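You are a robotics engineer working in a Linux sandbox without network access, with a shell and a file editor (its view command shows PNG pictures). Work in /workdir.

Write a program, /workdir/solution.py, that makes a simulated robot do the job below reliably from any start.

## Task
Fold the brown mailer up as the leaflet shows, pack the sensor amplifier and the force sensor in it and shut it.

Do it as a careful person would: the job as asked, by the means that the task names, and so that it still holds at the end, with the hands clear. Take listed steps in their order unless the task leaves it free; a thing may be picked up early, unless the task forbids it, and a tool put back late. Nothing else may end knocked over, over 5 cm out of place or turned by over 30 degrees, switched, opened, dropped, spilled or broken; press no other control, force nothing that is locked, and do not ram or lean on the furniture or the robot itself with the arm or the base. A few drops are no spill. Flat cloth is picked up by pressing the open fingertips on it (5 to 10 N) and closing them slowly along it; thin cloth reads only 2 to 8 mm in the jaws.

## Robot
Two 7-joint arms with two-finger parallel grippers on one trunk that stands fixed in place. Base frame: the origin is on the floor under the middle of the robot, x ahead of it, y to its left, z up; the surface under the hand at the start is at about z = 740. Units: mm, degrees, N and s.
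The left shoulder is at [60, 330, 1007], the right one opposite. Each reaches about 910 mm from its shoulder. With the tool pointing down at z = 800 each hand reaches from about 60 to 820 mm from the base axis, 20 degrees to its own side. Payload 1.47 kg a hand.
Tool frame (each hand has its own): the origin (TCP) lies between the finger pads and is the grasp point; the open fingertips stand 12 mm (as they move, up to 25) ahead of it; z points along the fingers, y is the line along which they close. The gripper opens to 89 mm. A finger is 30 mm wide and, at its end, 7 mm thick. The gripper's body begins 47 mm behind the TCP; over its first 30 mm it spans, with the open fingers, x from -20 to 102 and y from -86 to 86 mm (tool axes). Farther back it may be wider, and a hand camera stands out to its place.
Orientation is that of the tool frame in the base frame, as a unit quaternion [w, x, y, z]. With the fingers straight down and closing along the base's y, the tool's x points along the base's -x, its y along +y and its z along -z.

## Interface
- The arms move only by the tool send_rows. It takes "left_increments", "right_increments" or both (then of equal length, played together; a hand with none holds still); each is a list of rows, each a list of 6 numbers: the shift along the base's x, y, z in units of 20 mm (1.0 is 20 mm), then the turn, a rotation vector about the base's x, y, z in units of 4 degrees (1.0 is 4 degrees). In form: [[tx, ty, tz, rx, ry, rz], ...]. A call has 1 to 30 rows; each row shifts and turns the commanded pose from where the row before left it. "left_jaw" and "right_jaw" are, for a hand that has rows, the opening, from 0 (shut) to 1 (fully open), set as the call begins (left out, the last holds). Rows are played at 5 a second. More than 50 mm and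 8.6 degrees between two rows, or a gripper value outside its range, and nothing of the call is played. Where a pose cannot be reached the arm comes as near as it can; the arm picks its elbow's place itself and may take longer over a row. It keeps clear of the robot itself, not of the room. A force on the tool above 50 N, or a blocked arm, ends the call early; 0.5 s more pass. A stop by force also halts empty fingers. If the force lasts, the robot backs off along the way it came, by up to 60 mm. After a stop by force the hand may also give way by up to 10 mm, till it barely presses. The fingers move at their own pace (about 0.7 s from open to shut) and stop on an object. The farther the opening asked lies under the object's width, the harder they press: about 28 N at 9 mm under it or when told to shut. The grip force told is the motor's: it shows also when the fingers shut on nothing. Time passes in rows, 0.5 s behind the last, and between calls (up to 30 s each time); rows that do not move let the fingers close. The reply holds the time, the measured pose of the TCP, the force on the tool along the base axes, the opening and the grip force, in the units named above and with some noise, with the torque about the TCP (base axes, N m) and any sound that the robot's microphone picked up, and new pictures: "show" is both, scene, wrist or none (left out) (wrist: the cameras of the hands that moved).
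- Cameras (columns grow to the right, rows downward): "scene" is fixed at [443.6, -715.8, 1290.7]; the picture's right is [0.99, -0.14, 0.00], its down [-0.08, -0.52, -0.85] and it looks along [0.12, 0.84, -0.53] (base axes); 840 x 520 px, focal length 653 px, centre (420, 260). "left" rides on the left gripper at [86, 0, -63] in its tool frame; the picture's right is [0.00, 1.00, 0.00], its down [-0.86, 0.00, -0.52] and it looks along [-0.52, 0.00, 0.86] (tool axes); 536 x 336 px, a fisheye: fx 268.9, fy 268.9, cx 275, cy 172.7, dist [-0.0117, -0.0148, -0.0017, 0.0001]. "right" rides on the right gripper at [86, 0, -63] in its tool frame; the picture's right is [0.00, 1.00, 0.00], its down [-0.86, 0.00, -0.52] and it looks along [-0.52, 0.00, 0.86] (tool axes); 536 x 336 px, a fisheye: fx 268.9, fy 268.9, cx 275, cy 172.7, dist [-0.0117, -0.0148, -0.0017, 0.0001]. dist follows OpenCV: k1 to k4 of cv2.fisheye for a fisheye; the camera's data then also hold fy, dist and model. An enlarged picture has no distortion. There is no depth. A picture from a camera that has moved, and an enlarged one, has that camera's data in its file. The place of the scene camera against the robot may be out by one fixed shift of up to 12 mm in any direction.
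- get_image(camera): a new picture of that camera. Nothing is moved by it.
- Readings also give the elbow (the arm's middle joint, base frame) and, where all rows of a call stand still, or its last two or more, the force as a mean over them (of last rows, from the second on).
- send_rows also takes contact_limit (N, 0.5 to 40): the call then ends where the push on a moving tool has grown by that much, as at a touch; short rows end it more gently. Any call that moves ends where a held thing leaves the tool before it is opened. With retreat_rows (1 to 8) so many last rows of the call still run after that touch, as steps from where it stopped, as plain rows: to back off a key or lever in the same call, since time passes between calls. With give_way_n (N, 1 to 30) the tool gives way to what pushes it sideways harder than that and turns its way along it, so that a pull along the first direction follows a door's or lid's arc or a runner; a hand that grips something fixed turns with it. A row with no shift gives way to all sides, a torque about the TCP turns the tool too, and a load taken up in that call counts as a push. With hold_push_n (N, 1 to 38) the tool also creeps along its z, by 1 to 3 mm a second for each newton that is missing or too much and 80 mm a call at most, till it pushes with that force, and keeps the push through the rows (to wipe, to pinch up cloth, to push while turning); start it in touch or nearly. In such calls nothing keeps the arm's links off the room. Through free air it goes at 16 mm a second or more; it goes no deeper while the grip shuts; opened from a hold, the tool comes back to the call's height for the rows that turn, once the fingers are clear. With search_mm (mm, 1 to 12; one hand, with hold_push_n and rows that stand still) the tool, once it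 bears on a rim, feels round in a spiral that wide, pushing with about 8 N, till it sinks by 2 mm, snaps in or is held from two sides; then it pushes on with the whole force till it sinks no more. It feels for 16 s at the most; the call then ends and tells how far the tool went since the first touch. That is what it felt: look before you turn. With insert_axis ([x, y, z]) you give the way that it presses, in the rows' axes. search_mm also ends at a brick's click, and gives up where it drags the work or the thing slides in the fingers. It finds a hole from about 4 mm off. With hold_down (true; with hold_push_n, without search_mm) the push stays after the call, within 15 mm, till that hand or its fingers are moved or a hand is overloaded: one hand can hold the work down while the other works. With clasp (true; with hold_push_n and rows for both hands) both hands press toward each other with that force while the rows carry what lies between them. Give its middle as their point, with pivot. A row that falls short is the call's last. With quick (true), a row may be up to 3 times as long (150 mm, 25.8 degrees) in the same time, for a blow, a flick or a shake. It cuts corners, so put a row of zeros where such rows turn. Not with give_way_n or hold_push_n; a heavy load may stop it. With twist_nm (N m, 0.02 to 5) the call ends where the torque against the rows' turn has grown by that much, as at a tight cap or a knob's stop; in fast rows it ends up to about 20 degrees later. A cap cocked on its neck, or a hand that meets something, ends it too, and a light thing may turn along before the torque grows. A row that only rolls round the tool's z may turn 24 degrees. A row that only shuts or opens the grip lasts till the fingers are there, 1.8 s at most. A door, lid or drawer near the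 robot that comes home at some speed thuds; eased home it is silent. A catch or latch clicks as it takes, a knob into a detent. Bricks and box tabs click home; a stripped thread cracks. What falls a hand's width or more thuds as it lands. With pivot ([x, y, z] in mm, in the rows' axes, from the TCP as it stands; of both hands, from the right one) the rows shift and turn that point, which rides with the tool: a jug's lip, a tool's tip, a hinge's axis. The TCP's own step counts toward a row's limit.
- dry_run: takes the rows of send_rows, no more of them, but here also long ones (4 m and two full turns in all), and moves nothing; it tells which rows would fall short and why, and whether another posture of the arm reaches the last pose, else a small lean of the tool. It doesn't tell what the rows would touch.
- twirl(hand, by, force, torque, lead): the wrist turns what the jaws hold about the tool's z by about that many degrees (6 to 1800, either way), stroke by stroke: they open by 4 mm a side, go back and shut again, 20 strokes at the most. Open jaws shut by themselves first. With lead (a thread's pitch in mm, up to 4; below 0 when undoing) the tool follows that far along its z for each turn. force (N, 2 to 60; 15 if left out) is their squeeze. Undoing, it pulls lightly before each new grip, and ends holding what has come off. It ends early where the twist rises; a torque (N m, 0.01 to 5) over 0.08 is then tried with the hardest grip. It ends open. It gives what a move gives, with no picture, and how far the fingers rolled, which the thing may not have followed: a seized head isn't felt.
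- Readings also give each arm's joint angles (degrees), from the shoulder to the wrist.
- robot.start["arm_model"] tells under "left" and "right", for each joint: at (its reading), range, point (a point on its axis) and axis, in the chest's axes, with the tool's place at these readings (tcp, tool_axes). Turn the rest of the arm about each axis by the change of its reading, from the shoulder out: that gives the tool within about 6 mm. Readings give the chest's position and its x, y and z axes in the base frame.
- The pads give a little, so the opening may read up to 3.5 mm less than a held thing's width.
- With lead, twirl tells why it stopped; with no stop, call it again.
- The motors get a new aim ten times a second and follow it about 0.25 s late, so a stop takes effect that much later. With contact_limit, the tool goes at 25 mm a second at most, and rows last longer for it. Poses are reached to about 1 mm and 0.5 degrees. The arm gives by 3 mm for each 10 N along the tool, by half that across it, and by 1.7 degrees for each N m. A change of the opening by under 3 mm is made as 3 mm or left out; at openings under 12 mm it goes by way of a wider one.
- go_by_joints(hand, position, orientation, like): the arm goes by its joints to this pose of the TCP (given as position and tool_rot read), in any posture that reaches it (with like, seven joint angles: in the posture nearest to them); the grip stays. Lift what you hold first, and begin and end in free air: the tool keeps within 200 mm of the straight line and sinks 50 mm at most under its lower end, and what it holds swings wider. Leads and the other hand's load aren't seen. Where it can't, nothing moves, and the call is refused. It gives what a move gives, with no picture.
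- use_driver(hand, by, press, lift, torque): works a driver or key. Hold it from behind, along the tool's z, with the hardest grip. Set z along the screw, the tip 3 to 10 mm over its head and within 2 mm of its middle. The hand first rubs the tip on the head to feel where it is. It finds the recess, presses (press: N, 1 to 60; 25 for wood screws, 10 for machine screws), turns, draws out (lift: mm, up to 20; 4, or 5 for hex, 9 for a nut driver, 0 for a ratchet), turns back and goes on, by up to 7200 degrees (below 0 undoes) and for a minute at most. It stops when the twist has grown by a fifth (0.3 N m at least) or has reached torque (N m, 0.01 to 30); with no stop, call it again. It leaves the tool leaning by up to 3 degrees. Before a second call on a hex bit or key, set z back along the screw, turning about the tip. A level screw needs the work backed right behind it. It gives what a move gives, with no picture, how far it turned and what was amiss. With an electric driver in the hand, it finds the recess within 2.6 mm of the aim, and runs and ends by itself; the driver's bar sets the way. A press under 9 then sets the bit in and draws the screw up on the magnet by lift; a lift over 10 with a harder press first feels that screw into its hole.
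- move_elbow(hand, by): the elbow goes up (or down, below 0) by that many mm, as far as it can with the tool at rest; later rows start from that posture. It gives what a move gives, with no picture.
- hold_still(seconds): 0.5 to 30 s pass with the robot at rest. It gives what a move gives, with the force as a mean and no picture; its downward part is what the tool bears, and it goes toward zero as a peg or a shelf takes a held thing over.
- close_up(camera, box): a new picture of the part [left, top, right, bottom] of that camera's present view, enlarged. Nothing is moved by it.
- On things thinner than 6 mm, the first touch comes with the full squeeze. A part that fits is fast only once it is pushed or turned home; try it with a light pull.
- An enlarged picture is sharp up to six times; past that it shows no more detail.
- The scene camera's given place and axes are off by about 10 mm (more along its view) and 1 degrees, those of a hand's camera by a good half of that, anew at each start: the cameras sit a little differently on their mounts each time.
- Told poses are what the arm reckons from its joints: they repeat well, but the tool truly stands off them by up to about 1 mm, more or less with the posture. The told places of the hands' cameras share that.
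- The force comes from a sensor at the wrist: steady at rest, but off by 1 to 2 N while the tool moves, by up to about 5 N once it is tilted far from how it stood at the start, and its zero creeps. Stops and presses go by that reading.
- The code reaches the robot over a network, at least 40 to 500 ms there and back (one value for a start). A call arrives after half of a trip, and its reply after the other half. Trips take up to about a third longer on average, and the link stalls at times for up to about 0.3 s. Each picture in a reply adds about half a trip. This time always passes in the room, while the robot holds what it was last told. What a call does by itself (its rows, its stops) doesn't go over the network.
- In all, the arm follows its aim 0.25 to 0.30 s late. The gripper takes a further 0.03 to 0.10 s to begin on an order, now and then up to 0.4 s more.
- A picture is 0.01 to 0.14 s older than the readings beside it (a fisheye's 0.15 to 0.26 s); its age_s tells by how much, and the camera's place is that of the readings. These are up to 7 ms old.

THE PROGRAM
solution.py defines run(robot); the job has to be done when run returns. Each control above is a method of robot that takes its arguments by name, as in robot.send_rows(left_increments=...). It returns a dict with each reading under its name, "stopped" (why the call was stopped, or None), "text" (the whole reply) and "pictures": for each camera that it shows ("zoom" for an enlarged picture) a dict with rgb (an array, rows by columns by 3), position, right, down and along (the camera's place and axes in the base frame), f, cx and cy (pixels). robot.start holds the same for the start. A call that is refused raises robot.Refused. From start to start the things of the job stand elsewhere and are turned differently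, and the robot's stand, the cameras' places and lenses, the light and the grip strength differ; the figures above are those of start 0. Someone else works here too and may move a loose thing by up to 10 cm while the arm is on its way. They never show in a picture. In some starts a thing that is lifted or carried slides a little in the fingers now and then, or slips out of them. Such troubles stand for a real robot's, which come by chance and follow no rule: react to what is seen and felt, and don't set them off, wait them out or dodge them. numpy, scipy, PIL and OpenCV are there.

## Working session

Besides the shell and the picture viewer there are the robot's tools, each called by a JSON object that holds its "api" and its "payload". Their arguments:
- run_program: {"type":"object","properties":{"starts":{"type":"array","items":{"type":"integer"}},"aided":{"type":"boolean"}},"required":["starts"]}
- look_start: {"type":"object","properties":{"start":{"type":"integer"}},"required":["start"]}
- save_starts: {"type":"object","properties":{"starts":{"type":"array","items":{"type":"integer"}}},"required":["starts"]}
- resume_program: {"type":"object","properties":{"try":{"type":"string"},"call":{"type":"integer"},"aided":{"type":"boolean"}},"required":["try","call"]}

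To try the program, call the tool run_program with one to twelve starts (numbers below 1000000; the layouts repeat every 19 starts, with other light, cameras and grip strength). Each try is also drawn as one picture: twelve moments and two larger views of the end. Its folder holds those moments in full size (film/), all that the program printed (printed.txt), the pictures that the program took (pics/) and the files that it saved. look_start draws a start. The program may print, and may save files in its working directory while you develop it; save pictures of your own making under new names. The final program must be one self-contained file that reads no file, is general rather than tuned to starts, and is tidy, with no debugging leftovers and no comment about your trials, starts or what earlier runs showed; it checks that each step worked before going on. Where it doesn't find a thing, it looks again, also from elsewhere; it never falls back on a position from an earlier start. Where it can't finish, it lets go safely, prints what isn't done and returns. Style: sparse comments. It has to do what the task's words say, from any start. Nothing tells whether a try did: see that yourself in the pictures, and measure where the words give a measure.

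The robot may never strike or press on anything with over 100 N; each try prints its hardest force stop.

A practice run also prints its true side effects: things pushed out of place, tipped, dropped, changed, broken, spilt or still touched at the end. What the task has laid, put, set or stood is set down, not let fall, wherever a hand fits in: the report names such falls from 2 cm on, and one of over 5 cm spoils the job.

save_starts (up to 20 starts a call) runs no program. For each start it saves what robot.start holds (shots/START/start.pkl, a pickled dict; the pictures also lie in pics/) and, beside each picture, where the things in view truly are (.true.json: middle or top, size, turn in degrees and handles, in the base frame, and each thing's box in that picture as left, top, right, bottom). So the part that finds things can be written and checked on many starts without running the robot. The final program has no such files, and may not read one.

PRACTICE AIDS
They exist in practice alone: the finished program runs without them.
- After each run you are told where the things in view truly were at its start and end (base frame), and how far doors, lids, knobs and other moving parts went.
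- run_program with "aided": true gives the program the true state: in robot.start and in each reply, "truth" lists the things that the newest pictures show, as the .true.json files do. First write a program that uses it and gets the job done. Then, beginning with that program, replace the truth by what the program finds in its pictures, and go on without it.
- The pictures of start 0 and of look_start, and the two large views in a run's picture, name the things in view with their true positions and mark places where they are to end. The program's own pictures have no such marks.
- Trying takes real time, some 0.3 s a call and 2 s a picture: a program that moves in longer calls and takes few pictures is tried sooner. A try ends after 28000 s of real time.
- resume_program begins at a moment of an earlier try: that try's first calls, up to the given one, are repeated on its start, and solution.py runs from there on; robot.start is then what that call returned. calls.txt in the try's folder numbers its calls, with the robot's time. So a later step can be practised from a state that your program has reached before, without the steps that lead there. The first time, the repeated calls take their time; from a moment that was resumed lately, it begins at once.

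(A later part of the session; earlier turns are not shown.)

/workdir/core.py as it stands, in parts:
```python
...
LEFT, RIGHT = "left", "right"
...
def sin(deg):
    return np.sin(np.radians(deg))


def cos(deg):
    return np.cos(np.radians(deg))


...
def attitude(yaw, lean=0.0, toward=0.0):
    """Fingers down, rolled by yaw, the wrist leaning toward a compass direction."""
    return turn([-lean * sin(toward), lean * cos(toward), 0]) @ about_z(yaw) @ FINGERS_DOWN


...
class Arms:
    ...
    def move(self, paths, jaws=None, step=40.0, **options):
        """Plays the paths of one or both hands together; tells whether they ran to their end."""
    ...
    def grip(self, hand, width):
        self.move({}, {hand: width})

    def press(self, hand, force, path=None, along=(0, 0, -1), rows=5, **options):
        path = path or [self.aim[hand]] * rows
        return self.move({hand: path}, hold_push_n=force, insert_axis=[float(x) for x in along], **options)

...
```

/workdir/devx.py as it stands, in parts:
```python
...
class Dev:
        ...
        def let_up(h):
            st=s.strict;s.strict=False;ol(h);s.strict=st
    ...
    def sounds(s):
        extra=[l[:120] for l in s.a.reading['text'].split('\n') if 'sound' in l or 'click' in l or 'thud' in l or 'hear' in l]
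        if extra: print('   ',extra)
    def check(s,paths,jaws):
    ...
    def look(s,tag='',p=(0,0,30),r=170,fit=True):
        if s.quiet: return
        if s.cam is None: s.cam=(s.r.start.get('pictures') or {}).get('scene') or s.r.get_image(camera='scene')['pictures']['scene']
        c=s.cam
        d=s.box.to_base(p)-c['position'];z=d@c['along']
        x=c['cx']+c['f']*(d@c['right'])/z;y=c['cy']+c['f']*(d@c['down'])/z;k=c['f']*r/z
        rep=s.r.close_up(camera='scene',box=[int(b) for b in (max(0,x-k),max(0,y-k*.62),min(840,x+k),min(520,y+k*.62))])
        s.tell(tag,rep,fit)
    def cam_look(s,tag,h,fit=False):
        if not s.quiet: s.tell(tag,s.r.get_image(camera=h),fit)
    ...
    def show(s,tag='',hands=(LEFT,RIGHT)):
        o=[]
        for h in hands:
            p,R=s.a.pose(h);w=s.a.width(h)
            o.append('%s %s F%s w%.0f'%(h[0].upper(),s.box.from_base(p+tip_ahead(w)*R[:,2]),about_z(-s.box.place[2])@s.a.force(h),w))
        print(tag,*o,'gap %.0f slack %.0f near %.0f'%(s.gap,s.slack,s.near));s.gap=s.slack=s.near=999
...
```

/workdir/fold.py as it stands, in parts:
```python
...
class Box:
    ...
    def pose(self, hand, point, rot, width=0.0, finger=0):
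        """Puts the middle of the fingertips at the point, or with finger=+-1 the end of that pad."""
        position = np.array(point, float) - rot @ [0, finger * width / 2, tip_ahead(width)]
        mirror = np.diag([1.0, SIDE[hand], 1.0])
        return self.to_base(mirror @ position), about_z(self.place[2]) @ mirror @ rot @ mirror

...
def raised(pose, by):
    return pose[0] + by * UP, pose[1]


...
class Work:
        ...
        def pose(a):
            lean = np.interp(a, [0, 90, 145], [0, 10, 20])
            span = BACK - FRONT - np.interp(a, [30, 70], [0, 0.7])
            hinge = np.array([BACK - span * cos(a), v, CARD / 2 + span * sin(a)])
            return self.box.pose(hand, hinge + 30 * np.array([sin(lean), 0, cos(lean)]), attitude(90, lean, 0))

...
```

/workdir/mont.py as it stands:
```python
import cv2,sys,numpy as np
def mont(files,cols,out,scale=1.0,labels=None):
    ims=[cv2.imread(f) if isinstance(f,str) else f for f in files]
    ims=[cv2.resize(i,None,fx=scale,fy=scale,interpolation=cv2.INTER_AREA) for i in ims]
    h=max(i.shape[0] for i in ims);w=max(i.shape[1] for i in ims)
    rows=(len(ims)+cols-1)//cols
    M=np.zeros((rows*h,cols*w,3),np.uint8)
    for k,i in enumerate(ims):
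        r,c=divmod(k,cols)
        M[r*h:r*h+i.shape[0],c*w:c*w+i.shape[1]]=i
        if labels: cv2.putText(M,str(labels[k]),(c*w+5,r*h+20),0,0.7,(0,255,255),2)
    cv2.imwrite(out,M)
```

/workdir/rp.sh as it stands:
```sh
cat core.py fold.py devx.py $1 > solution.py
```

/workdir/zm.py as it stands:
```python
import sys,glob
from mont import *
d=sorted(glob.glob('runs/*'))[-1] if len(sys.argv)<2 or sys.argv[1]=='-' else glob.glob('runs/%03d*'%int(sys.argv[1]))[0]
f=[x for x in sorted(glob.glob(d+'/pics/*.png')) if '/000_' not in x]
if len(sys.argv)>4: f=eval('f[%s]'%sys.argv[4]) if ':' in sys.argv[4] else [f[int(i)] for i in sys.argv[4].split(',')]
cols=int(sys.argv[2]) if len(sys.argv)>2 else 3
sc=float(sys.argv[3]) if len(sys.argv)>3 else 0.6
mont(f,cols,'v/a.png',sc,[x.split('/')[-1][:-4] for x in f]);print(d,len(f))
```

View /workdir/v/a.png

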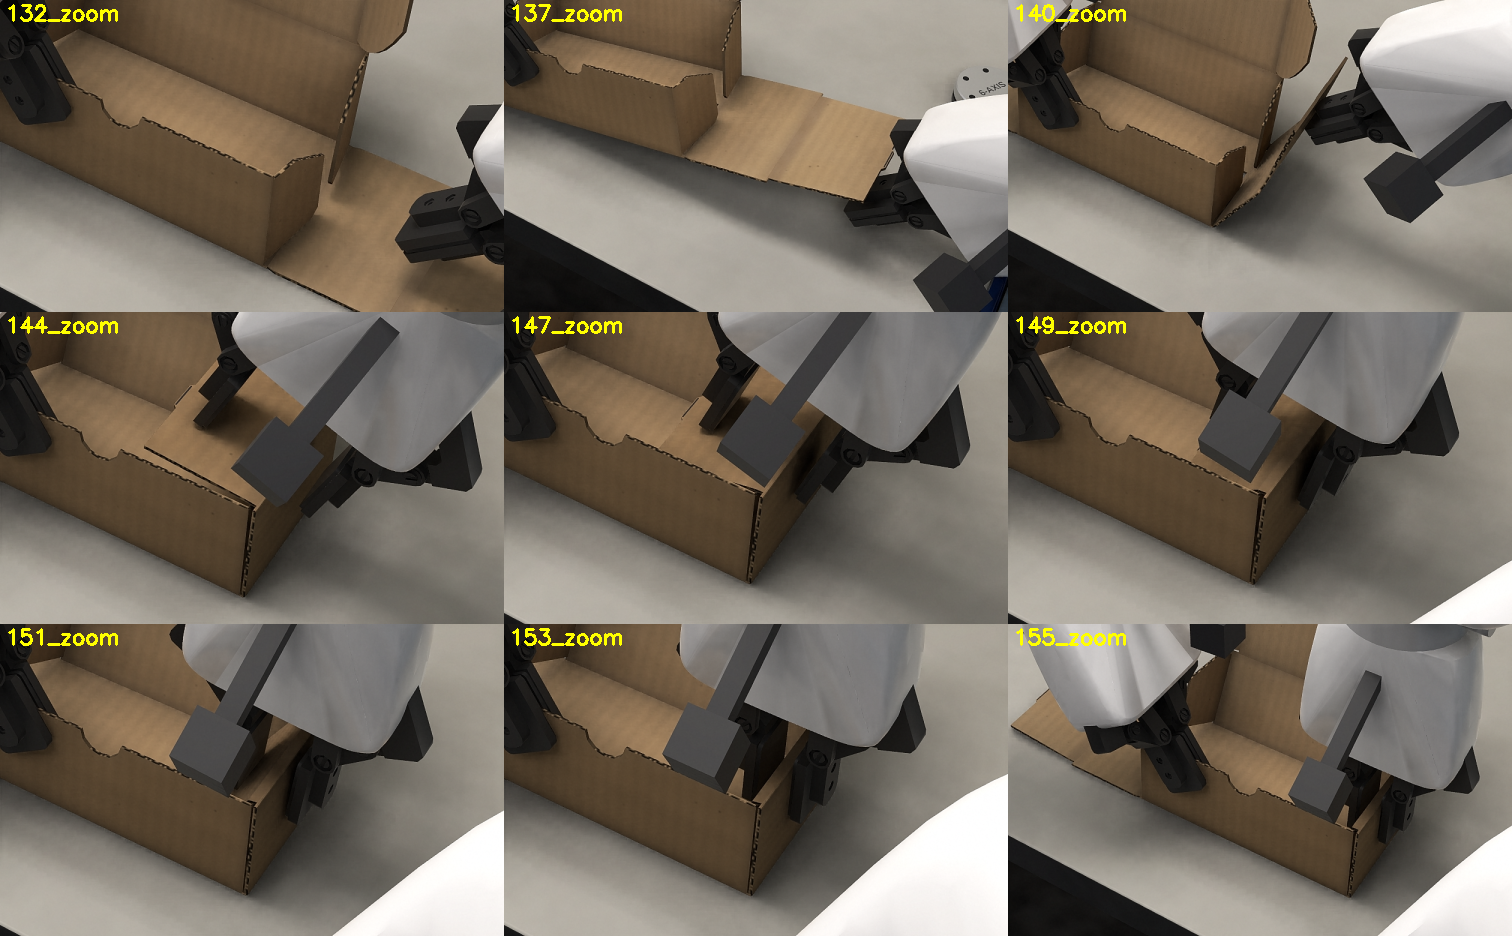

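```bash
cd /workdir && cat > e8.py <<'E'
def main(robot,a,box,w,d):
    box.place=np.array([470.5,-48.5,0.]);d.strict=False
    d.show('start');print(robot.start['text'][:900])
    d.cam_look('L',LEFT);d.cam_look('R',RIGHT)
    a.grip(RIGHT,30)
    a.move({RIGHT:box.pose(RIGHT,(0,72,20),attitude(0),30)})
    d.show('open');d.cam_look('L',LEFT)
    a.move({RIGHT:box.pose(RIGHT,(-12,72,10),attitude(0,10,180),30)},step=10)
    d.show('low');d.cam_look('L',LEFT)
    a.move({RIGHT:box.pose(RIGHT,(-12,78,10),attitude(0,10,180),0)},{RIGHT:0},step=3)
    d.show('shut');print(a.reading['right_grasp_force']);d.cam_look('L',LEFT);d.look('s',(0,-70,40),120,fit=False)
    a.grip(RIGHT,30)
    a.move({RIGHT:raised(a.aim[RIGHT],80)})
    d.cam_look('L',LEFT);d.look('s',(0,-70,40),120,fit=False)
E
sh rp.sh e8.py
```

```text
(no output)
```

{"api": "resume_program", "payload": {"try": "022_start11", "call": 127, "aided": true}}

```text
start 11: the program ran to its end; ended at 230 s after 15 calls; force stops 0; side effects: mailer front is still touched; picture: runs/023_start11/film.png
truly, at the start (base frame, mm): brown mailer middle [491.0, -58.0, 741.0], turned -91.0 degrees; sensor amplifier middle [613.0, 186.0, 748.0], turned 150.0 degrees; brown mailer inside top [495.0, -58.0, 742.0], turned -91.0 degrees; force sensor middle [622.0, -273.0, 749.0], turned -30.0 degrees; brown mailer right inner wall middle [488.0, -230.0, 741.0], turned to -0.0 degrees (shut 90.0, open 0.0); brown mailer right wall top middle [489.0, -199.0, 741.0], turned to -0.0 degrees (shut 90.0, open 0.0); brown mailer right back ear middle [563.0, -158.0, 741.0], turned to 0.0 degrees (shut 90.0, open 0.0); holder base middle [578.0, 550.0, 806.0], turned -90.0 degrees; brown mailer right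 lid wing middle [639.0, -154.0, 741.0], turned to 0.0 degrees (shut 90.0, open 0.0); brown mailer right outer wall middle [489.0, -168.0, 741.0], turned to -0.0 degrees (shut 90.0, open 0.0); brown mailer right front ear middle [416.0, -155.0, 741.0], turned to -0.0 degrees (shut 90.0, open 0.0); brown mailer back wall middle [566.0, -59.0, 741.0], turned to -0.0 degrees (shut 90.0, open 0.0); brown mailer lid middle [640.0, -61.0, 741.0], turned to -0.0 degrees (shut 90.0, open 0.0); brown mailer tuck flap middle [711.0, -62.0, 741.0], turned to -0.0 degrees (shut 90.0, open 0.0); red bridge middle [528.0, 380.0, 745.0], turned -75.0 degrees; brown mailer front wall middle [416.0, -57.0, 741.0], turned to 0.0 degrees (shut 90.0, open 0.0)
truly, at the end (base frame, mm): brown mailer middle [471.0, -48.0, 741.0], turned -90.0 degrees; sensor amplifier middle [613.0, 186.0, 748.0], turned 150.0 degrees; brown mailer inside top [475.0, -48.0, 742.0], turned -90.0 degrees; force sensor middle [622.0, -273.0, 749.0], turned -30.0 degrees; brown mailer left front ear middle [445.0, 33.0, 769.0], turned to 81.6 degrees (shut 90.0, open 0.0); brown mailer right wall top middle [472.0, -127.0, 800.0], turned to 79.9 degrees (shut 90.0, open 0.0); brown mailer front wall middle [425.0, -48.0, 770.0], turned to 89.6 degrees (shut 90.0, open 0.0); brown mailer right lid wing middle [520.0, -131.0, 843.0], turned to 61.7 degrees (shut 90.0, open 0.0); brown mailer right inner wall middle [471.0, -124.0, 772.0], turned to 99.3 degrees (shut 90.0, open 0.0); brown mailer right outer wall middle [471.0, -129.0, 770.0], turned to 89.6 degrees (shut 90.0, open 0.0); brown mailer right front ear middle [445.0, -127.0, 769.0], turned to 89.4 degrees (shut 90.0, open 0.0); brown mailer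 left back ear middle [507.0, 34.0, 773.0], turned to 79.6 degrees (shut 90.0, open 0.0); brown mailer right back ear middle [506.0, -127.0, 773.0], turned to 89.3 degrees (shut 90.0, open 0.0); brown mailer left outer wall middle [472.0, 62.0, 742.0], turned to 0.6 degrees (shut 90.0, open 0.0); brown mailer left wall top middle [472.0, 93.0, 742.0], turned to 1.0 degrees (shut 90.0, open 0.0); brown mailer back wall middle [526.0, -48.0, 769.0], turned to 73.2 degrees (shut 90.0, open 0.0)
truly, parts that move: brown mailer right inner wall turns from 90 (shut) to 0 (open) degrees: -0 at the start, -0 to 108.4 on the way, 99.3 at the end; brown mailer right wall top turns from 90 (shut) to 0 (open) degrees: -0 at the start, -0 to 103 on the way, 79.9 at the end; brown mailer right back ear turns from 90 (shut) to 0 (open) degrees: 0 at the start, 0 to 141.5 on the way, 89.3 at the end; brown mailer right lid wing turns from 90 (shut) to 0 (open) degrees: 0 at the start, 0 to 93.7 on the way, 61.7 at the end; brown mailer right outer wall turns from 90 (shut) to 0 (open) degrees: -0 at the start, -1.7 to 90.1 on the way, 89.6 at the end; brown mailer right front ear turns from 90 (shut) to 0 (open) degrees: -0 at the start, -4.2 to 144.2 on the way, 89.4 at the end; brown mailer back wall turns from 90 (shut) to 0 (open) degrees: -0 at the start, -0 to 89.3 on the way, 73.2 at the end; brown mailer lid turns from 90 (shut) to 0 (open) degrees: -0 at the start, -1.3 to 0.6 on the way, 0.6 at the end
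start L [-45.1  37.2  36.1] F[ 0.6 -2.  -2. ] w2 R [  1.3 -74.7  24.5] F[-2.   2.5 10.3] w14 gap 999 slack 999 near 999
clock: 218.0
left_position: [425.3, 2.5, 796.5]
left_tool_rot: [-0.205, -0.675, 0.677, -0.208]
left_ft_force: [0.6, -2.0, -2.0]
left_ft_torque: [0.04, -0.05, 0.05]
left_gripper_width: 1.9
left_grasp_force: 24.3
left_joint angles: [-30.5, 34.4, 63.1, 140.6, 4.0, 6.9, -70.3]
left_elbow: [243.1, 384.0, 1235.0]
right_position: [471.5, -123.6, 789.7]
right_tool_rot: [0.005, 0.0, 1.0, 0.007]
right_ft_force: [-2.0, 2.5, 10.3]
right_ft_torque: [0.33, -0.08, -0.06]
right_gripper_width: 14.3
right_grasp_force: 28.4
right_joint angles: [-42.2, 42.3, 71.2, 127.2, -54.5, 50.7, -116.0]
right_elbow: [249.1, -434.0, 1212.0]
right joints allow a turn about the tool's z of: [330.0, -70.0]
chest position: [-0.2, 0.0, 1007.0]
chest axes: [[1.0, 0.0, 0.0002], [0.0, 1.0, 0.0], [-0.0002, 0.0, 1.0]]
L | Lbe 80 Lfe 82 Rbe 89 Rfe 89 Rinner 73 Router 89 Rtop 94 Rwing 72 back 65 front 90 | d [1.5 0.5 0. ] 
R | Lbe 80 Lfe 82 Rbe 89 Rfe 89 Rinner 73 Router 89 Rtop 93 Rwing 72 back 65 front 90 | d [1.5 0.5 0. ] 
open L [-45.2  37.4  36.8] F[ 0.3 -0.6 -0.1] w2 R [  0.2 -75.5  17. ] F[ 0.2 -0.5  4.7] w30 gap 24 slack 254 near 470
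L | Lbe 80 Lfe 82 Rbe 89 Rfe 89 Rinner 106 Router 90 Rtop 74 Rwing 74 back 54 front 90 | d [ 0.7  0.5 -0.1] 
low L [-45.2  37.5  36.6] F[ 0.3  0.  -0.5] w2 R [-12.6 -75.9   5.4] F[-0.2 -0.2  3.7] w30 gap 24 slack 281 near 411
L | Lbe 80 Lfe 82 Lwing 39 Rbe 89 Rfe 89 Rinner 106 Router 90 Rtop 73 Rwing 73 back 67 front 90 | d [ 0.7  0.5 -0.1] 
shut L [-45.6  36.   36.4] F[ 0.4 -2.7 -0.8] w2 R [-13.1 -79.7   5.2] F[0.2 3.  2.6] w6 gap 30 slack 309 near 411
27.0
L | Lbe 80 Lfe 82 Lwing 39 Rbe 90 Rfe 90 Rinner 108 Router 90 Rtop 72 Rwing 69 back 67 front 90 | d [ 0.5 -0.7  0. ] 
s | Lbe 80 Lfe 82 Lwing 39 Rbe 90 Rfe 90 Rinner 108 Router 90 Rtop 72 Rwing 69 back 67 front 90 | d [ 0.5 -0.7  0. ] 
L | Lbe 80 Lfe 82 Rbe 89 Rfe 89 Rinner 99 Router 90 Rtop 80 Rwing 62 back 73 front 90 | d [ 0.7  0.5 -0.1] 
s | Lbe 80 Lfe 82 Rbe 89 Rfe 89 Rinner 99 Router 90 Rtop 80 Rwing 62 back 73 front 90 | d [ 0.7  0.5 -0.1]
```

```bash
cd /workdir && ls runs/023*/pics | grep png | tail -12; python3 zm.py 23 3 0.9 -8:
```

```text
156_left.png
157_right.png
160_left.png
163_left.png
165_left.png
166_scene.png
167_zoom.png
170_left.png
171_zoom.png
runs/023_start11 8
```

View /workdir/v/a.png

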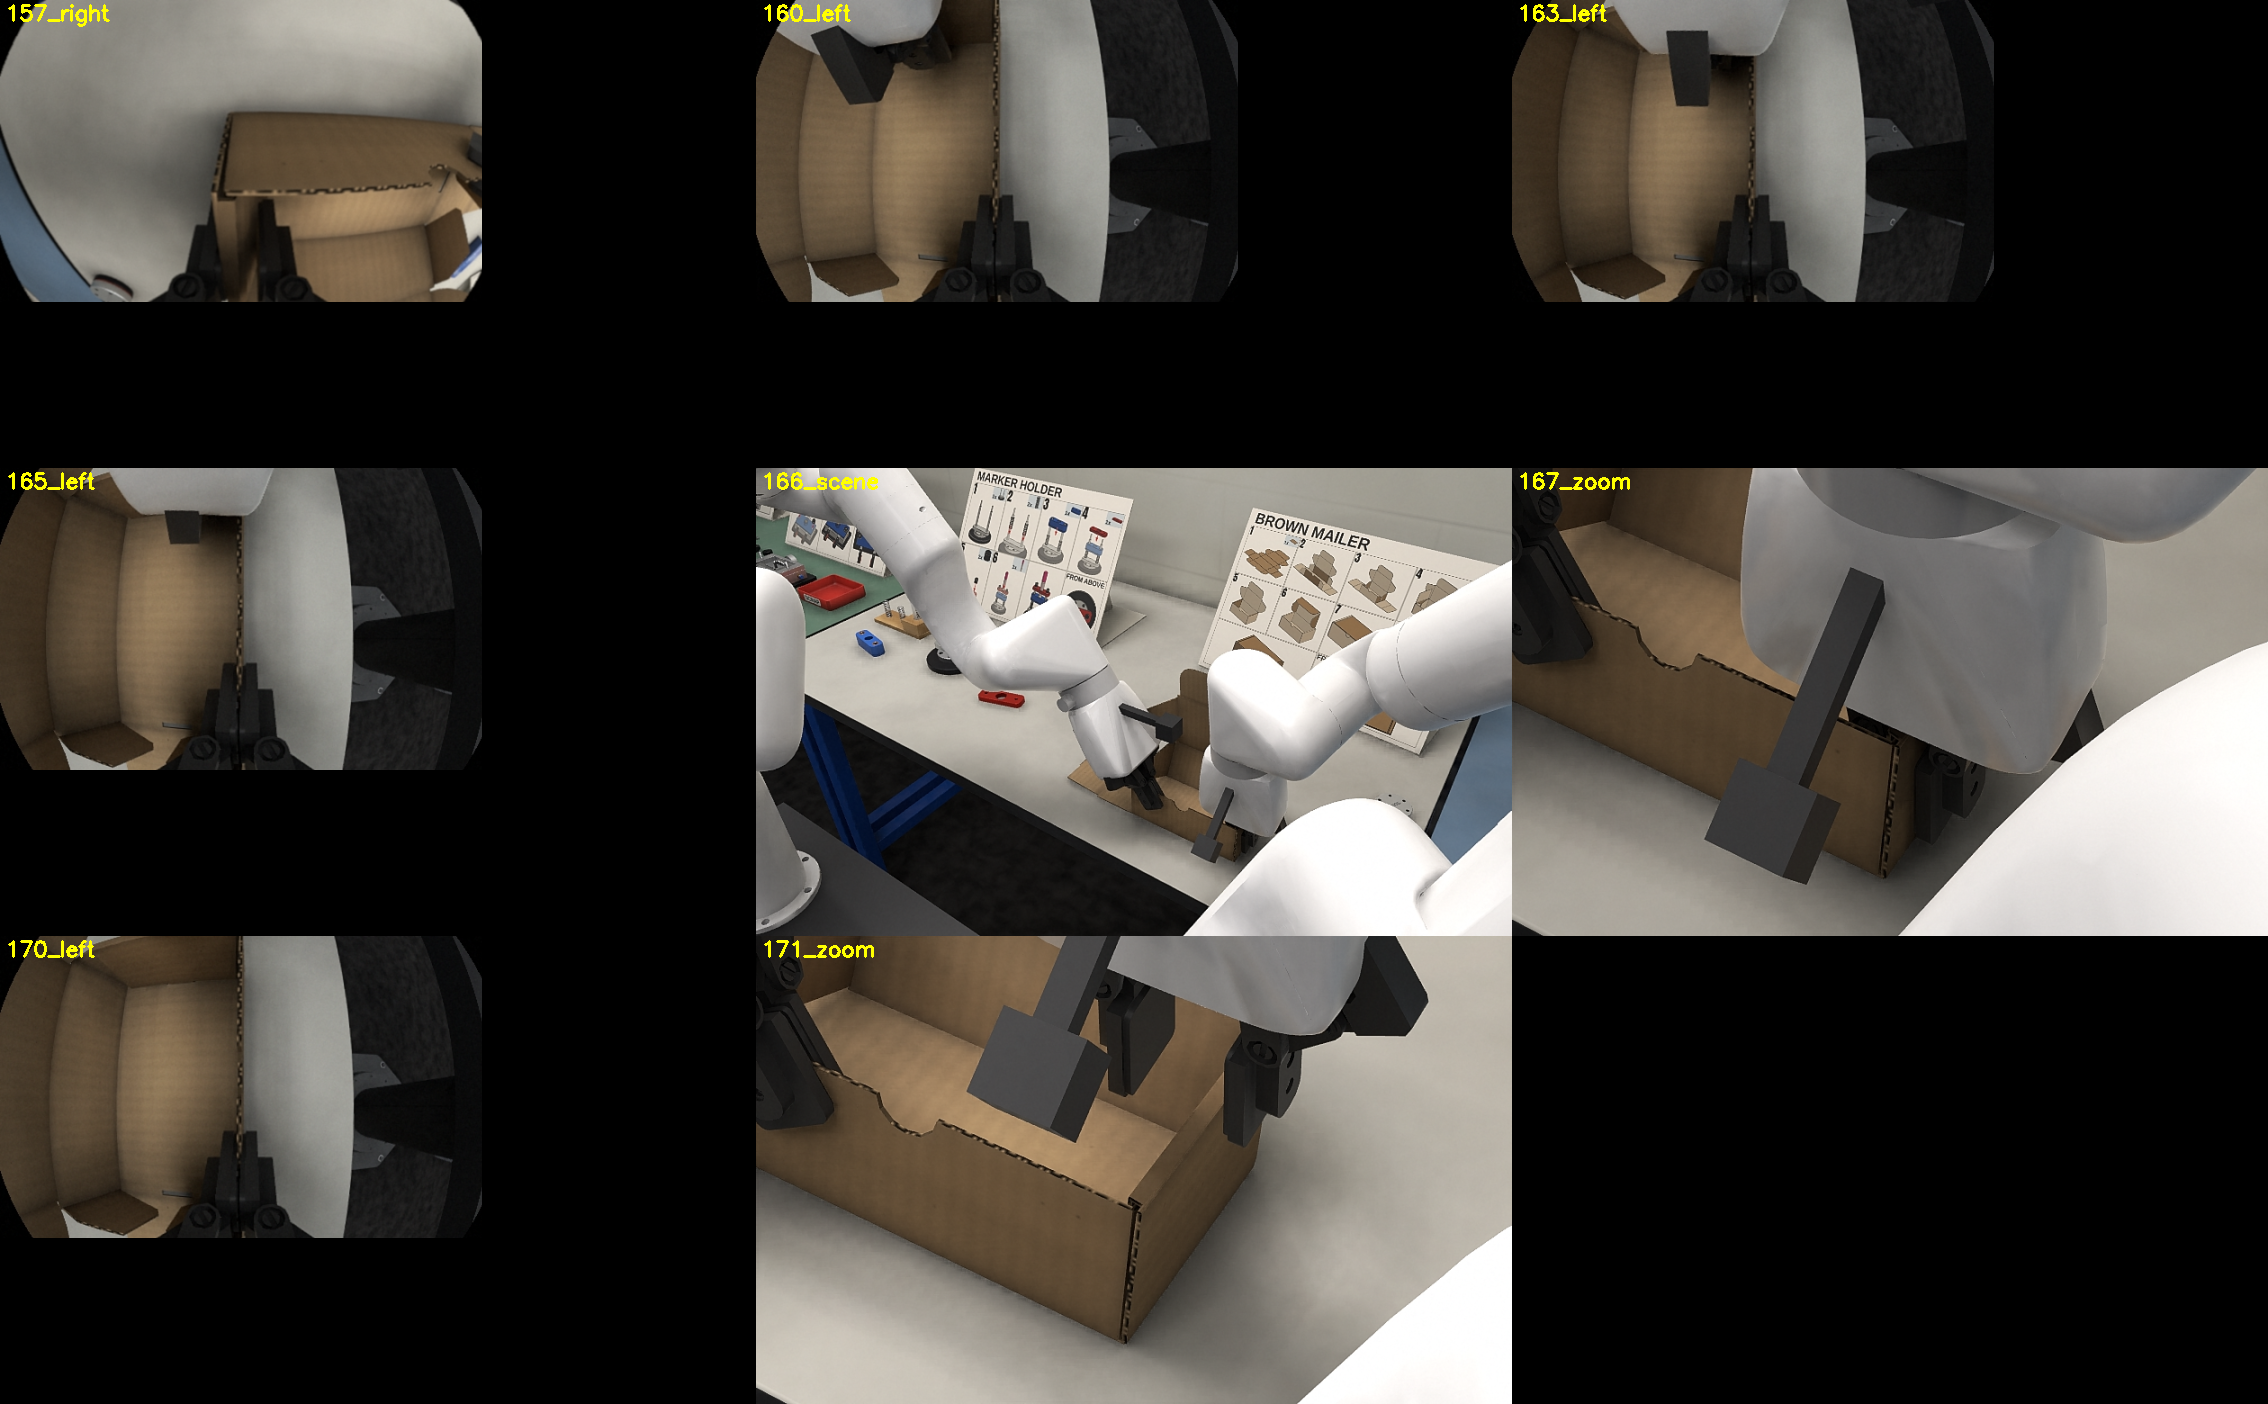

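```bash
cd /workdir && cat rect.py; ls runs/015_start11/pics; cat runs/015_start11/pics/007_zoom.json; echo; cat runs/015_start11/pics/000_left.json; cat runs/015_start11/printed.txt | head -20 | cut -c1-200
```

```text
import pickle,numpy as np,cv2
from mont import mont
ims=[]
S=[1,11,9,2,8,14]
for i in S:
    c=pickle.load(open(f'shots/{i}/start.pkl','rb'))['pictures']['scene']
    Y,X=np.meshgrid(np.arange(450,-450,-1.5),np.arange(900,250,-1.5))
    d=np.stack([X,Y,0*X+740],-1)-c['position'];z=d@c['along']
    im=cv2.remap(c['rgb'][...,::-1].copy(),(c['cx']+c['f']*(d@c['right'])/z).astype('f4'),(c['cy']+c['f']*(d@c['down'])/z).astype('f4'),1)
    for g in range(-400,401,100):
        x=int((450-g)/1.5);cv2.line(im,(x,0),(x,999),(0,160,255),1);cv2.putText(im,str(g),(x,430),0,.35,(0,0,255))
    for g in range(300,900,100):
        y=int((900-g)/1.5);cv2.line(im,(0,y),(999,y),(0,160,255),1);cv2.putText(im,str(g),(0,y),0,.35,(0,0,255))
    ims.append(im)
mont(ims,3,'v/a.png',1,S)
000_left.json
000_left.png
000_right.json
000_right.png
000_scene.json
000_scene.png
006_left.json
006_left.png
007_zoom.json
007_zoom.png
010_left.json
010_left.png
011_zoom.json
011_zoom.png
022_zoom.json
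022_zoom.png
024_zoom.json
024_zoom.png
{"position": [643.0, -21.2, 1001.0], "right": [-1.0, 0.0026, 0.0009], "down": [0.0026, 1.0, 0.0035], "along": [-0.0008, 0.0035, -1.0], "f": 349.6, "cx": 267.8, "cy": 268.2, "age_s": 0.235}
{"position": [384.8, 644.0, 1057.3], "right": [0.0003, 1.0, 0.0002], "down": [0.8563, -0.0004, 0.5164], "along": [0.5164, 0.0001, -0.8563], "f": 268.9, "cx": 275.0, "cy": 172.7, "fy": 268.9, "dist": [-0.0117, -0.0148, -0.0017, 0.0001], "model": "fisheye", "age_s": 0.243}[18.3, -17.7, -8.3, 129.3, -2.9, 68.3, -78.6] [20.7, -17.8, -10.4, 129.2, -3.5, 68.4, -77.9]
outline |  | d [-0.1  0.   0.1] 
outline |  | d [-0.1  0.1  0. ] 
hold L [ 24.4 -15.7  10. ] F[-4.9  5.9 21.5] w0 R [  -9.9 -243.7  161.7] F[ 0.4 -0.1 -0.3] w89 gap 999 slack 26 near 440
pad L [ 25.5 -16.4   9.9] F[-2.5  4.  19.3] w0 R [-80.8 -27.8   0.9] F[-5.3 -0.8  2.5] w41 gap 59 slack 269 near 388
up L [ 26.6 -16.5   9.9] F[-0.7  2.9 20.8] w0 R [-31.9 -28.5  33.7] F[-1.6 -0.1  0.9] w41 gap 21 slack 259 near 397
up | front 88 | d [ 3.7 -2.1 -0. ] 
   !! move ['left'] astray [array([-3.3,  0.8, -6.6])] []
67, 0.94, -0.01, -0.298]
left_ft_force: [0.2, 0.1, -0.3]
left_ft_torque: [-0.01, 0.05, -0.02]
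left_gripper_width: 0.0
left_grasp_force: 19.9
left_joint angles: [28.3, 66.9, -8.9, 42.5, 38.7, 98.0, 17.8]
left_elbow: [319.1, 200.0, 1073.9]
right_position: [460.1, -85.4, 798.1]
right_tool_rot: [0.018, 0.712, 0.701, 0.02]
right_ft_force: [0.0, 0.1, 0.4]
right_ft_torque: [0.0, 0.02, 0.01]
right_gripper_width: 40.0
```

```bash
cd /workdir && cat > outl.py <<'E'
import json,numpy as np,cv2
def rectify(name,U,V,z=741.9,place=(491,-58,-1.0)):
    c={k:np.array(v) for k,v in json.load(open(name+'.json')).items()};im=cv2.imread(name+'.png')
    a=np.radians(place[2]);X=place[0]+U*np.cos(a)-V*np.sin(a);Y=place[1]+U*np.sin(a)+V*np.cos(a)
    d=np.stack([X,Y,0*X+z],-1)-c['position'];zz=d@c['along']
    return cv2.remap(im,(c['cx']+c['f']*(d@c['right'])/zz).astype('f4'),(c['cy']+c['f']*(d@c['down'])/zz).astype('f4'),cv2.INTER_CUBIC)
S=4
U,V=np.meshgrid(np.arange(-115,260,1/S),np.arange(215,-20,-1/S))
ims=[rectify('runs/015_start11/pics/%s'%n,U,V) for n in('007_zoom','011_zoom')]
im=np.where((U>80)[...,None],ims[0],ims[1]).copy()
im=cv2.convertScaleAbs(im,alpha=1.2)
for g in range(-100,260,20):
    x=(g+115)*S
    for h in range(-20,215,20): cv2.circle(im,(x,(215-h)*S),1,(255,0,0),-1)
    cv2.putText(im,str(g),(x-10,12),0,.4,(0,0,255))
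for h in range(0,215,20): cv2.putText(im,str(h),(0,(215-h)*S+4),0,.4,(0,0,255))
cv2.imwrite('v/a.png',im)
E
python3 outl.py; cat runs/015_start11/pics/011_zoom.json
```

```text
{"position": [494.0, 51.9, 1000.8], "right": [-1.0, 0.0016, -0.0013], "down": [0.0016, 1.0, 0.0012], "along": [0.0013, 0.0012, -1.0], "f": 349.6, "cx": 267.8, "cy": 268.2, "age_s": 0.223}
```

View /workdir/v/a.png

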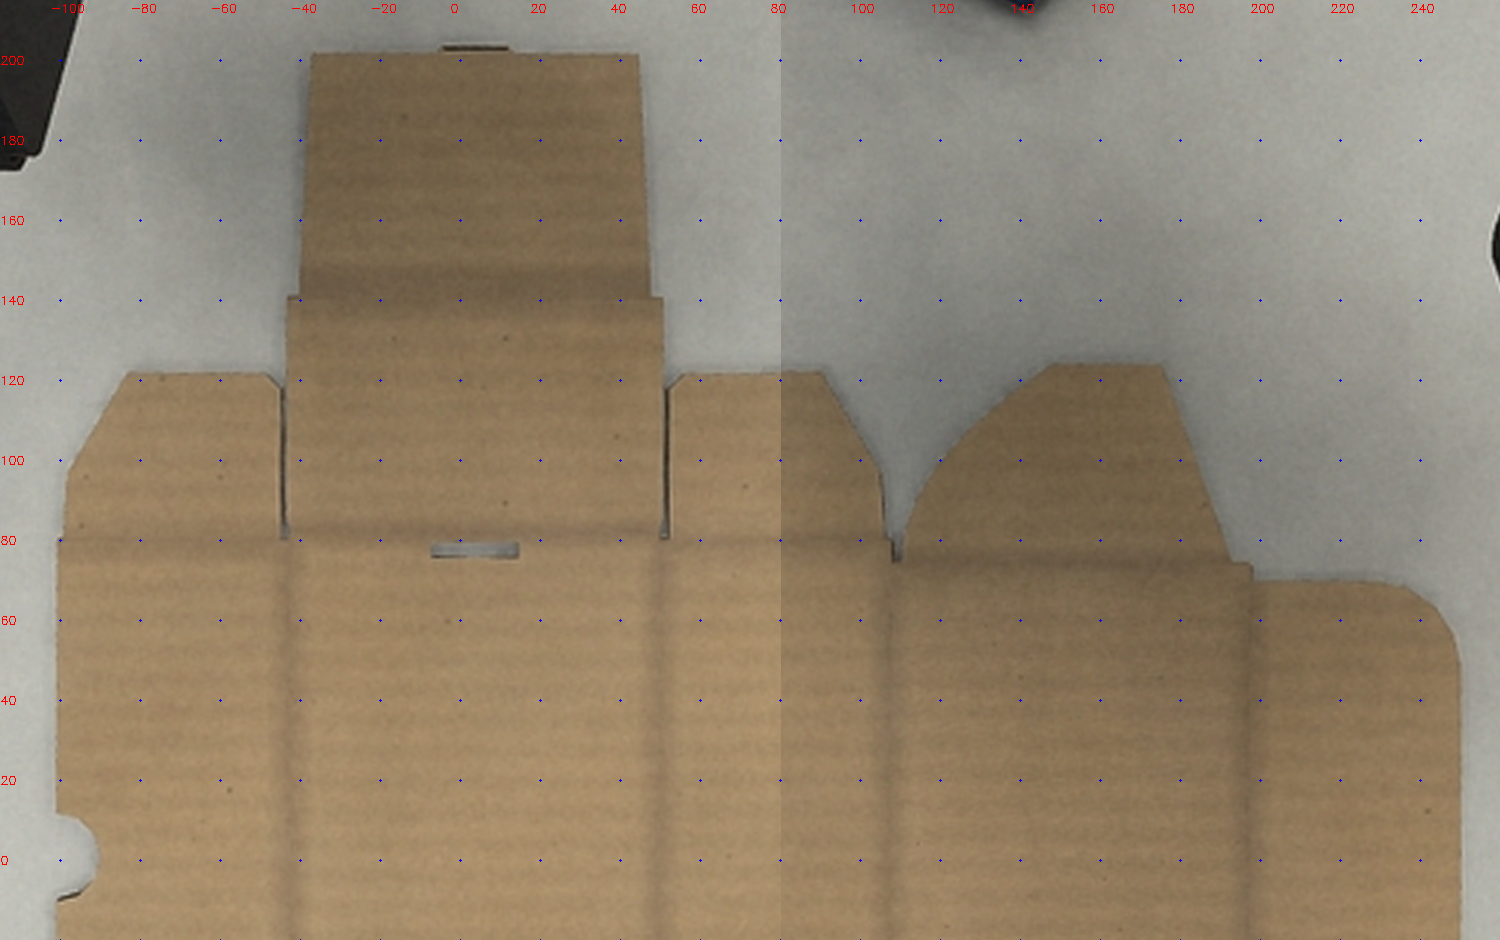

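```bash
cd /workdir && python3 - <<'E'
s=open('devx.py').read()
s=s.replace("""extra=[l[:120] for l in s.a.reading['text'].split('\\n') if 'sound' in l or 'click' in l or 'thud' in l or 'hear' in l]""","""extra=[l[:140] for l in s.a.reading['text'].split('\\n') if l and not l.startswith(('left_','right_','clock','chest','left joints','right joints'))]""")
open('devx.py','w').write(s)
E
cat > e8.py <<'E'
def main(robot,a,box,w,d):
    box.place=np.array([471,-48.5,0.]);d.strict=False
    d.show('start',[RIGHT]);d.cam_look('L',LEFT)
    for v,z,lean,wd in ((-67,24,5,27),(-70,22,10,24),(-72,18,10,24),(-75,16,10,24),(-78,14,10,24),(-81,12,10,24),(-84,12,10,24),(-86,12,10,24)):
        a.move({RIGHT:box.pose(RIGHT,(-3,-v,z),attitude(0,lean,180),wd)},{RIGHT:wd},step=5)
        d.show('s',[RIGHT]);d.cam_look('L',LEFT)
    a.move({RIGHT:box.pose(RIGHT,(-3,78,12),attitude(0,10,180),24)},step=5)
    a.move({RIGHT:raised(a.aim[RIGHT],60)});d.cam_look('up',LEFT)
    a.move({RIGHT:box.pose(RIGHT,(-3,78,68),attitude(0,10,180),0)},{RIGHT:0})
    a.press(RIGHT,15);d.show('press',[RIGHT]);d.cam_look('press',LEFT)
    a.let_up(RIGHT);d.cam_look('up',LEFT)
E
sh rp.sh e8.py
```

```text
(no output)
```

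{"api": "resume_program", "payload": {"try": "022_start11", "call": 123, "aided": true}}

```text
start 11: the program ran to its end; ended at 232 s after 25 calls; force stops 0; side effects: mailer front is still touched; picture: runs/024_start11/film.png
truly, at the start (base frame, mm): brown mailer middle [491.0, -58.0, 741.0], turned -91.0 degrees; sensor amplifier middle [613.0, 186.0, 748.0], turned 150.0 degrees; brown mailer inside top [495.0, -58.0, 742.0], turned -91.0 degrees; force sensor middle [622.0, -273.0, 749.0], turned -30.0 degrees; brown mailer right inner wall middle [488.0, -230.0, 741.0], turned to -0.0 degrees (shut 90.0, open 0.0); brown mailer right wall top middle [489.0, -199.0, 741.0], turned to -0.0 degrees (shut 90.0, open 0.0); brown mailer right back ear middle [563.0, -158.0, 741.0], turned to 0.0 degrees (shut 90.0, open 0.0); holder base middle [578.0, 550.0, 806.0], turned -90.0 degrees; brown mailer right lid wing middle [639.0, -154.0, 741.0], turned to 0.0 degrees (shut 90.0, open 0.0); brown mailer right outer wall middle [489.0, -168.0, 741.0], turned to -0.0 degrees (shut 90.0, open 0.0); brown mailer right front ear middle [416.0, -155.0, 741.0], turned to -0.0 degrees (shut 90.0, open 0.0); brown mailer back wall middle [566.0, -59.0, 741.0], turned to -0.0 degrees (shut 90.0, open 0.0); brown mailer lid middle [640.0, -61.0, 741.0], turned to -0.0 degrees (shut 90.0, open 0.0); brown mailer tuck flap middle [711.0, -62.0, 741.0], turned to -0.0 degrees (shut 90.0, open 0.0); red bridge middle [528.0, 380.0, 745.0], turned -75.0 degrees; brown mailer front wall middle [416.0, -57.0, 741.0], turned to 0.0 degrees (shut 90.0, open 0.0)
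truly, at the end (base frame, mm): brown mailer middle [472.0, -48.0, 742.0], turned -90.0 degrees; sensor amplifier middle [613.0, 186.0, 748.0], turned 150.0 degrees; brown mailer inside top [476.0, -48.0, 743.0], turned -90.0 degrees; force sensor middle [622.0, -273.0, 749.0], turned -30.0 degrees; brown mailer right inner wall middle [471.0, -139.0, 806.0], turned to 39.0 degrees (shut 90.0, open 0.0); brown mailer left front ear middle [445.0, 33.0, 768.0], turned to 81.6 degrees (shut 90.0, open 0.0); brown mailer front wall middle [425.0, -48.0, 770.0], turned to 89.6 degrees (shut 90.0, open 0.0); brown mailer right wall top middle [471.0, -164.0, 790.0], turned to 60.6 degrees (shut 90.0, open 0.0); brown mailer right front ear middle [445.0, -128.0, 770.0], turned to 86.4 degrees (shut 90.0, open 0.0); brown mailer right lid wing middle [542.0, -130.0, 845.0], turned to 61.5 degrees (shut 90.0, open 0.0); brown mailer right outer wall middle [471.0, -147.0, 765.0], turned to 50.9 degrees (shut 90.0, open 0.0); brown mailer right back ear middle [510.0, -130.0, 775.0], turned to 79.6 degrees (shut 90.0, open 0.0); brown mailer left outer wall middle [472.0, 62.0, 741.0], turned to 0.8 degrees (shut 90.0, open 0.0); brown mailer left back ear middle [511.0, 34.0, 774.0], turned to 79.6 degrees (shut 90.0, open 0.0); brown mailer left wall top middle [472.0, 93.0, 741.0], turned to 1.0 degrees (shut 90.0, open 0.0); brown mailer back wall middle [529.0, -48.0, 768.0], turned to 66.3 degrees (shut 90.0, open 0.0)
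truly, parts that move: brown mailer right inner wall turns from 90 (shut) to 0 (open) degrees: -0 at the start, -0 to 72.6 on the way, 39 at the end; brown mailer right wall top turns from 90 (shut) to 0 (open) degrees: -0 at the start, -0 to 103.2 on the way, 60.6 at the end; brown mailer right back ear turns from 90 (shut) to 0 (open) degrees: 0 at the start, 0 to 141.5 on the way, 79.6 at the end; brown mailer right lid wing turns from 90 (shut) to 0 (open) degrees: 0 at the start, 0 to 93.7 on the way, 61.5 at the end; brown mailer right outer wall turns from 90 (shut) to 0 (open) degrees: -0 at the start, -1.7 to 90.4 on the way, 50.9 at the end; brown mailer right front ear turns from 90 (shut) to 0 (open) degrees: -0 at the start, -4.2 to 144.2 on the way, 86.4 at the end; brown mailer back wall turns from 90 (shut) to 0 (open) degrees: -0 at the start, -0 to 89.3 on the way, 66.3 at the end; brown mailer lid turns from 90 (shut) to 0 (open) degrees: -0 at the start, -1.3 to 0.6 on the way, 0.6 at the end
start R [  0.4 -69.4  26.1] F[0.5 0.4 4.1] w26 gap 999 slack 999 near 999
L | Lbe 80 Lfe 82 Rbe 89 Rfe 89 Rinner 46 Router 90 Rtop 102 Rwing 68 back 66 front 90 | d [1.  0.5 0. ] 
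s R [ -3.5 -68.4  22.2] F[ 1.4 -0.9  1.4] w26 gap 20 slack 275 near 444
L | Lbe 80 Lfe 82 Rbe 90 Rfe 90 Rinner 48 Router 90 Rtop 103 Rwing 62 back 66 front 90 | d [-0.2  0.5 -0.1] 
s R [ -3.4 -70.6  21.1] F[0.9 0.6 1.1] w23 gap 22 slack 297 near 421
L | Lbe 80 Lfe 82 Rbe 90 Rfe 90 Rinner 54 Router 90 Rtop 103 Rwing 62 back 66 front 90 | d [-0.2 -0.1 -0.2] 
s R [ -3.6 -72.2  16.3] F[0.1 1.  1.6] w23 gap 24 slack 298 near 421
L | Lbe 80 Lfe 82 Rbe 90 Rfe 90 Rinner 59 Router 90 Rtop 103 Rwing 62 back 66 front 90 | d [ 0.2  0.5 -0.1] 
s R [ -3.8 -73.7  15.4] F[0.4 2.8 3. ] w24 gap 27 slack 299 near 421
L | Lbe 80 Lfe 82 Rbe 90 Rfe 90 Rinner 59 Router 90 Rtop 103 Rwing 62 back 66 front 90 | d [-0.2 -0.5 -0.1] 
s R [ -3.7 -74.7  14.9] F[-0.6  4.7  5.5] w24 gap 30 slack 301 near 421
L | Lbe 80 Lfe 82 Rbe 89 Rfe 89 Rinner 60 Router 90 Rtop 102 Rwing 62 back 66 front 90 | d [-0.  -1.1 -0.1] 
s R [ -3.5 -76.6  14.1] F[-0.1  6.4  7. ] w24 gap 33 slack 302 near 421
L | Lbe 80 Lfe 82 Rbe 89 Rfe 89 Rinner 64 Router 89 Rtop 100 Rwing 62 back 66 front 90 | d [-0.2 -1.5 -0.1] 
s R [ -4.4 -78.6  13.8] F[-1.1  8.1  5.2] w24 gap 36 slack 304 near 421
L | Lbe 80 Lfe 82 Rbe 89 Rfe 89 Rinner 64 Router 89 Rtop 100 Rwing 62 back 66 front 90 | d [-0.8 -3.3 -0.2] 
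s R [ -4.6 -80.5  14. ] F[-1.5  8.8  5.6] w25 gap 38 slack 305 near 421
L | Lbe 80 Lfe 82 Rbe 89 Rfe 89 Rinner 72 Router 89 Rtop 94 Rwing 62 back 66 front 90 | d [-1.  -3.9 -0.8] 
up | Lbe 80 Lfe 82 Rbe 80 Rfe 88 Rinner 40 Router 65 Rtop 65 Rwing 62 back 67 front 90 | d [ 0.8  0.5 -0.1] tilt 1
press R [ -3.1 -74.9  61.8] F[-2.5  0.9 15.5] w0 gap 30 slack 295 near 421
press | Lbe 80 Lfe 82 Rbe 85 Rfe 87 Rinner 54 Router 55 Rtop 61 Rwing 62 back 66 front 90 | d [1.  0.5 0. ] 
up | Lbe 80 Lfe 82 Rbe 80 Rfe 86 Rinner 39 Router 51 Rtop 61 Rwing 62 back 66 front 90 | d [ 0.8  0.1 -0.2] tilt 1
```

```bash
cd /workdir && cat > e8.py <<'E'
def main(robot,a,box,w,d):
    box.place=np.array([470.5,-48.5,0.]);d.strict=False
    d.show('start',[RIGHT]);d.cam_look('L',LEFT)
    a.grip(RIGHT,30);d.show('open',[RIGHT]);d.cam_look('L',LEFT)
    a.move({RIGHT:box.pose(RIGHT,(0,72,20),attitude(0),30)})
    d.show('moved',[RIGHT]);d.cam_look('L',LEFT)
    print(a.reading['text'][-300:])
E
sh rp.sh e8.py
```

```text
(no output)
```

{"api": "resume_program", "payload": {"try": "022_start11", "call": 127, "aided": true}}

```text
start 11: the program ran to its end; ended at 222 s after 5 calls; force stops 0; side effects: mailer front is still touched; mailer right dust is still touched; picture: runs/025_start11/film.png
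truly, at the start (base frame, mm): brown mailer middle [491.0, -58.0, 741.0], turned -91.0 degrees; sensor amplifier middle [613.0, 186.0, 748.0], turned 150.0 degrees; brown mailer inside top [495.0, -58.0, 742.0], turned -91.0 degrees; force sensor middle [622.0, -273.0, 749.0], turned -30.0 degrees; brown mailer right inner wall middle [488.0, -230.0, 741.0], turned to -0.0 degrees (shut 90.0, open 0.0); brown mailer right wall top middle [489.0, -199.0, 741.0], turned to -0.0 degrees (shut 90.0, open 0.0); brown mailer right back ear middle [563.0, -158.0, 741.0], turned to 0.0 degrees (shut 90.0, open 0.0); holder base middle [578.0, 550.0, 806.0], turned -90.0 degrees; brown mailer right lid wing middle [639.0, -154.0, 741.0], turned to 0.0 degrees (shut 90.0, open 0.0); brown mailer right outer wall middle [489.0, -168.0, 741.0], turned to -0.0 degrees (shut 90.0, open 0.0); brown mailer right front ear middle [416.0, -155.0, 741.0], turned to -0.0 degrees (shut 90.0, open 0.0); brown mailer back wall middle [566.0, -59.0, 741.0], turned to -0.0 degrees (shut 90.0, open 0.0); brown mailer lid middle [640.0, -61.0, 741.0], turned to -0.0 degrees (shut 90.0, open 0.0); brown mailer tuck flap middle [711.0, -62.0, 741.0], turned to -0.0 degrees (shut 90.0, open 0.0); red bridge middle [528.0, 380.0, 745.0], turned -75.0 degrees; brown mailer front wall middle [416.0, -57.0, 741.0], turned to 0.0 degrees (shut 90.0, open 0.0)
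truly, at the end (base frame, mm): brown mailer middle [471.0, -48.0, 741.0], turned -90.0 degrees; sensor amplifier middle [613.0, 186.0, 748.0], turned 150.0 degrees; brown mailer inside top [475.0, -48.0, 742.0], turned -90.0 degrees; force sensor middle [622.0, -273.0, 749.0], turned -30.0 degrees; brown mailer right inner wall middle [472.0, -124.0, 772.0], turned to 96.4 degrees (shut 90.0, open 0.0); brown mailer right outer wall middle [472.0, -129.0, 771.0], turned to 89.5 degrees (shut 90.0, open 0.0); brown mailer right wall top middle [472.0, -127.0, 800.0], turned to 82.9 degrees (shut 90.0, open 0.0); brown mailer right front ear middle [445.0, -127.0, 769.0], turned to 89.4 degrees (shut 90.0, open 0.0); brown mailer left front ear middle [445.0, 33.0, 769.0], turned to 81.6 degrees (shut 90.0, open 0.0); brown mailer front wall middle [425.0, -48.0, 770.0], turned to 89.3 degrees (shut 90.0, open 0.0); brown mailer right lid wing middle [540.0, -127.0, 836.0], turned to 73.3 degrees (shut 90.0, open 0.0); brown mailer left outer wall middle [472.0, 62.0, 742.0], turned to 0.7 degrees (shut 90.0, open 0.0); brown mailer left back ear middle [518.0, 34.0, 774.0], turned to 79.6 degrees (shut 90.0, open 0.0); brown mailer back wall middle [535.0, -48.0, 764.0], turned to 54.4 degrees (shut 90.0, open 0.0); brown mailer left wall top middle [472.0, 93.0, 742.0], turned to 1.0 degrees (shut 90.0, open 0.0); brown mailer lid middle [561.0, -48.0, 832.0], turned to 24.8 degrees (shut 90.0, open 0.0)
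truly, parts that move: brown mailer right inner wall turns from 90 (shut) to 0 (open) degrees: -0 at the start, -0 to 97.1 on the way, 96.4 at the end; brown mailer right wall top turns from 90 (shut) to 0 (open) degrees: -0 at the start, -0 to 93.6 on the way, 82.9 at the end; brown mailer right back ear turns from 90 (shut) to 0 (open) degrees: 0 at the start, 0 to 89.3 on the way, 89.3 at the end; brown mailer right lid wing turns from 90 (shut) to 0 (open) degrees: 0 at the start, 0 to 73.3 on the way, 73.3 at the end; brown mailer right outer wall turns from 90 (shut) to 0 (open) degrees: -0 at the start, -0 to 89.5 on the way, 89.5 at the end; brown mailer right front ear turns from 90 (shut) to 0 (open) degrees: -0 at the start, -0 to 89.4 on the way, 89.4 at the end; brown mailer back wall turns from 90 (shut) to 0 (open) degrees: -0 at the start, -0 to 67.4 on the way, 54.4 at the end; brown mailer lid turns from 90 (shut) to 0 (open) degrees: -0 at the start, -0 to 24.8 on the way, 24.8 at the end
start R [  1.3 -74.7  24.5] F[-2.   2.5 10.3] w14 gap 999 slack 999 near 999
L | Lbe 80 Lfe 82 Rbe 89 Rfe 89 Rinner 73 Router 89 Rtop 94 Rwing 72 back 65 front 90 | d [1.5 0.5 0. ] 
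open R [  1.2 -77.5  26.1] F[0.4 0.  1.5] w30 gap 999 slack 999 near 999
L | Lbe 80 Lfe 82 Rbe 89 Rfe 89 Rinner 97 Router 90 Rtop 82 Rwing 69 back 67 front 89 | d [ 0.7  0.5 -0.1] 
moved R [ -0.4 -75.5  16.5] F[-0.4 -0.8  6. ] w30 gap 24 slack 254 near 470
L | Lbe 80 Lfe 82 Rbe 89 Rfe 89 Rinner 96 Router 90 Rtop 83 Rwing 73 back 54 front 89 | d [ 0.7  0.5 -0.1] tilt 1
4
right_grasp_force: 0.1
right_joint angles: [-39.9, 42.7, 69.3, 126.4, -55.0, 51.6, -115.0]
right_elbow: [254.2, -427.9, 1210.1]
right joints allow a turn about the tool's z of: [320.0, -70.0]
chest position: [-0.1, 0.0, 1007.0]
chest axes: [[1.0, 0.0, 0.0001], [0.0, 1.0, 0.0], [-0.0001, 0.0, 1.0]]
```

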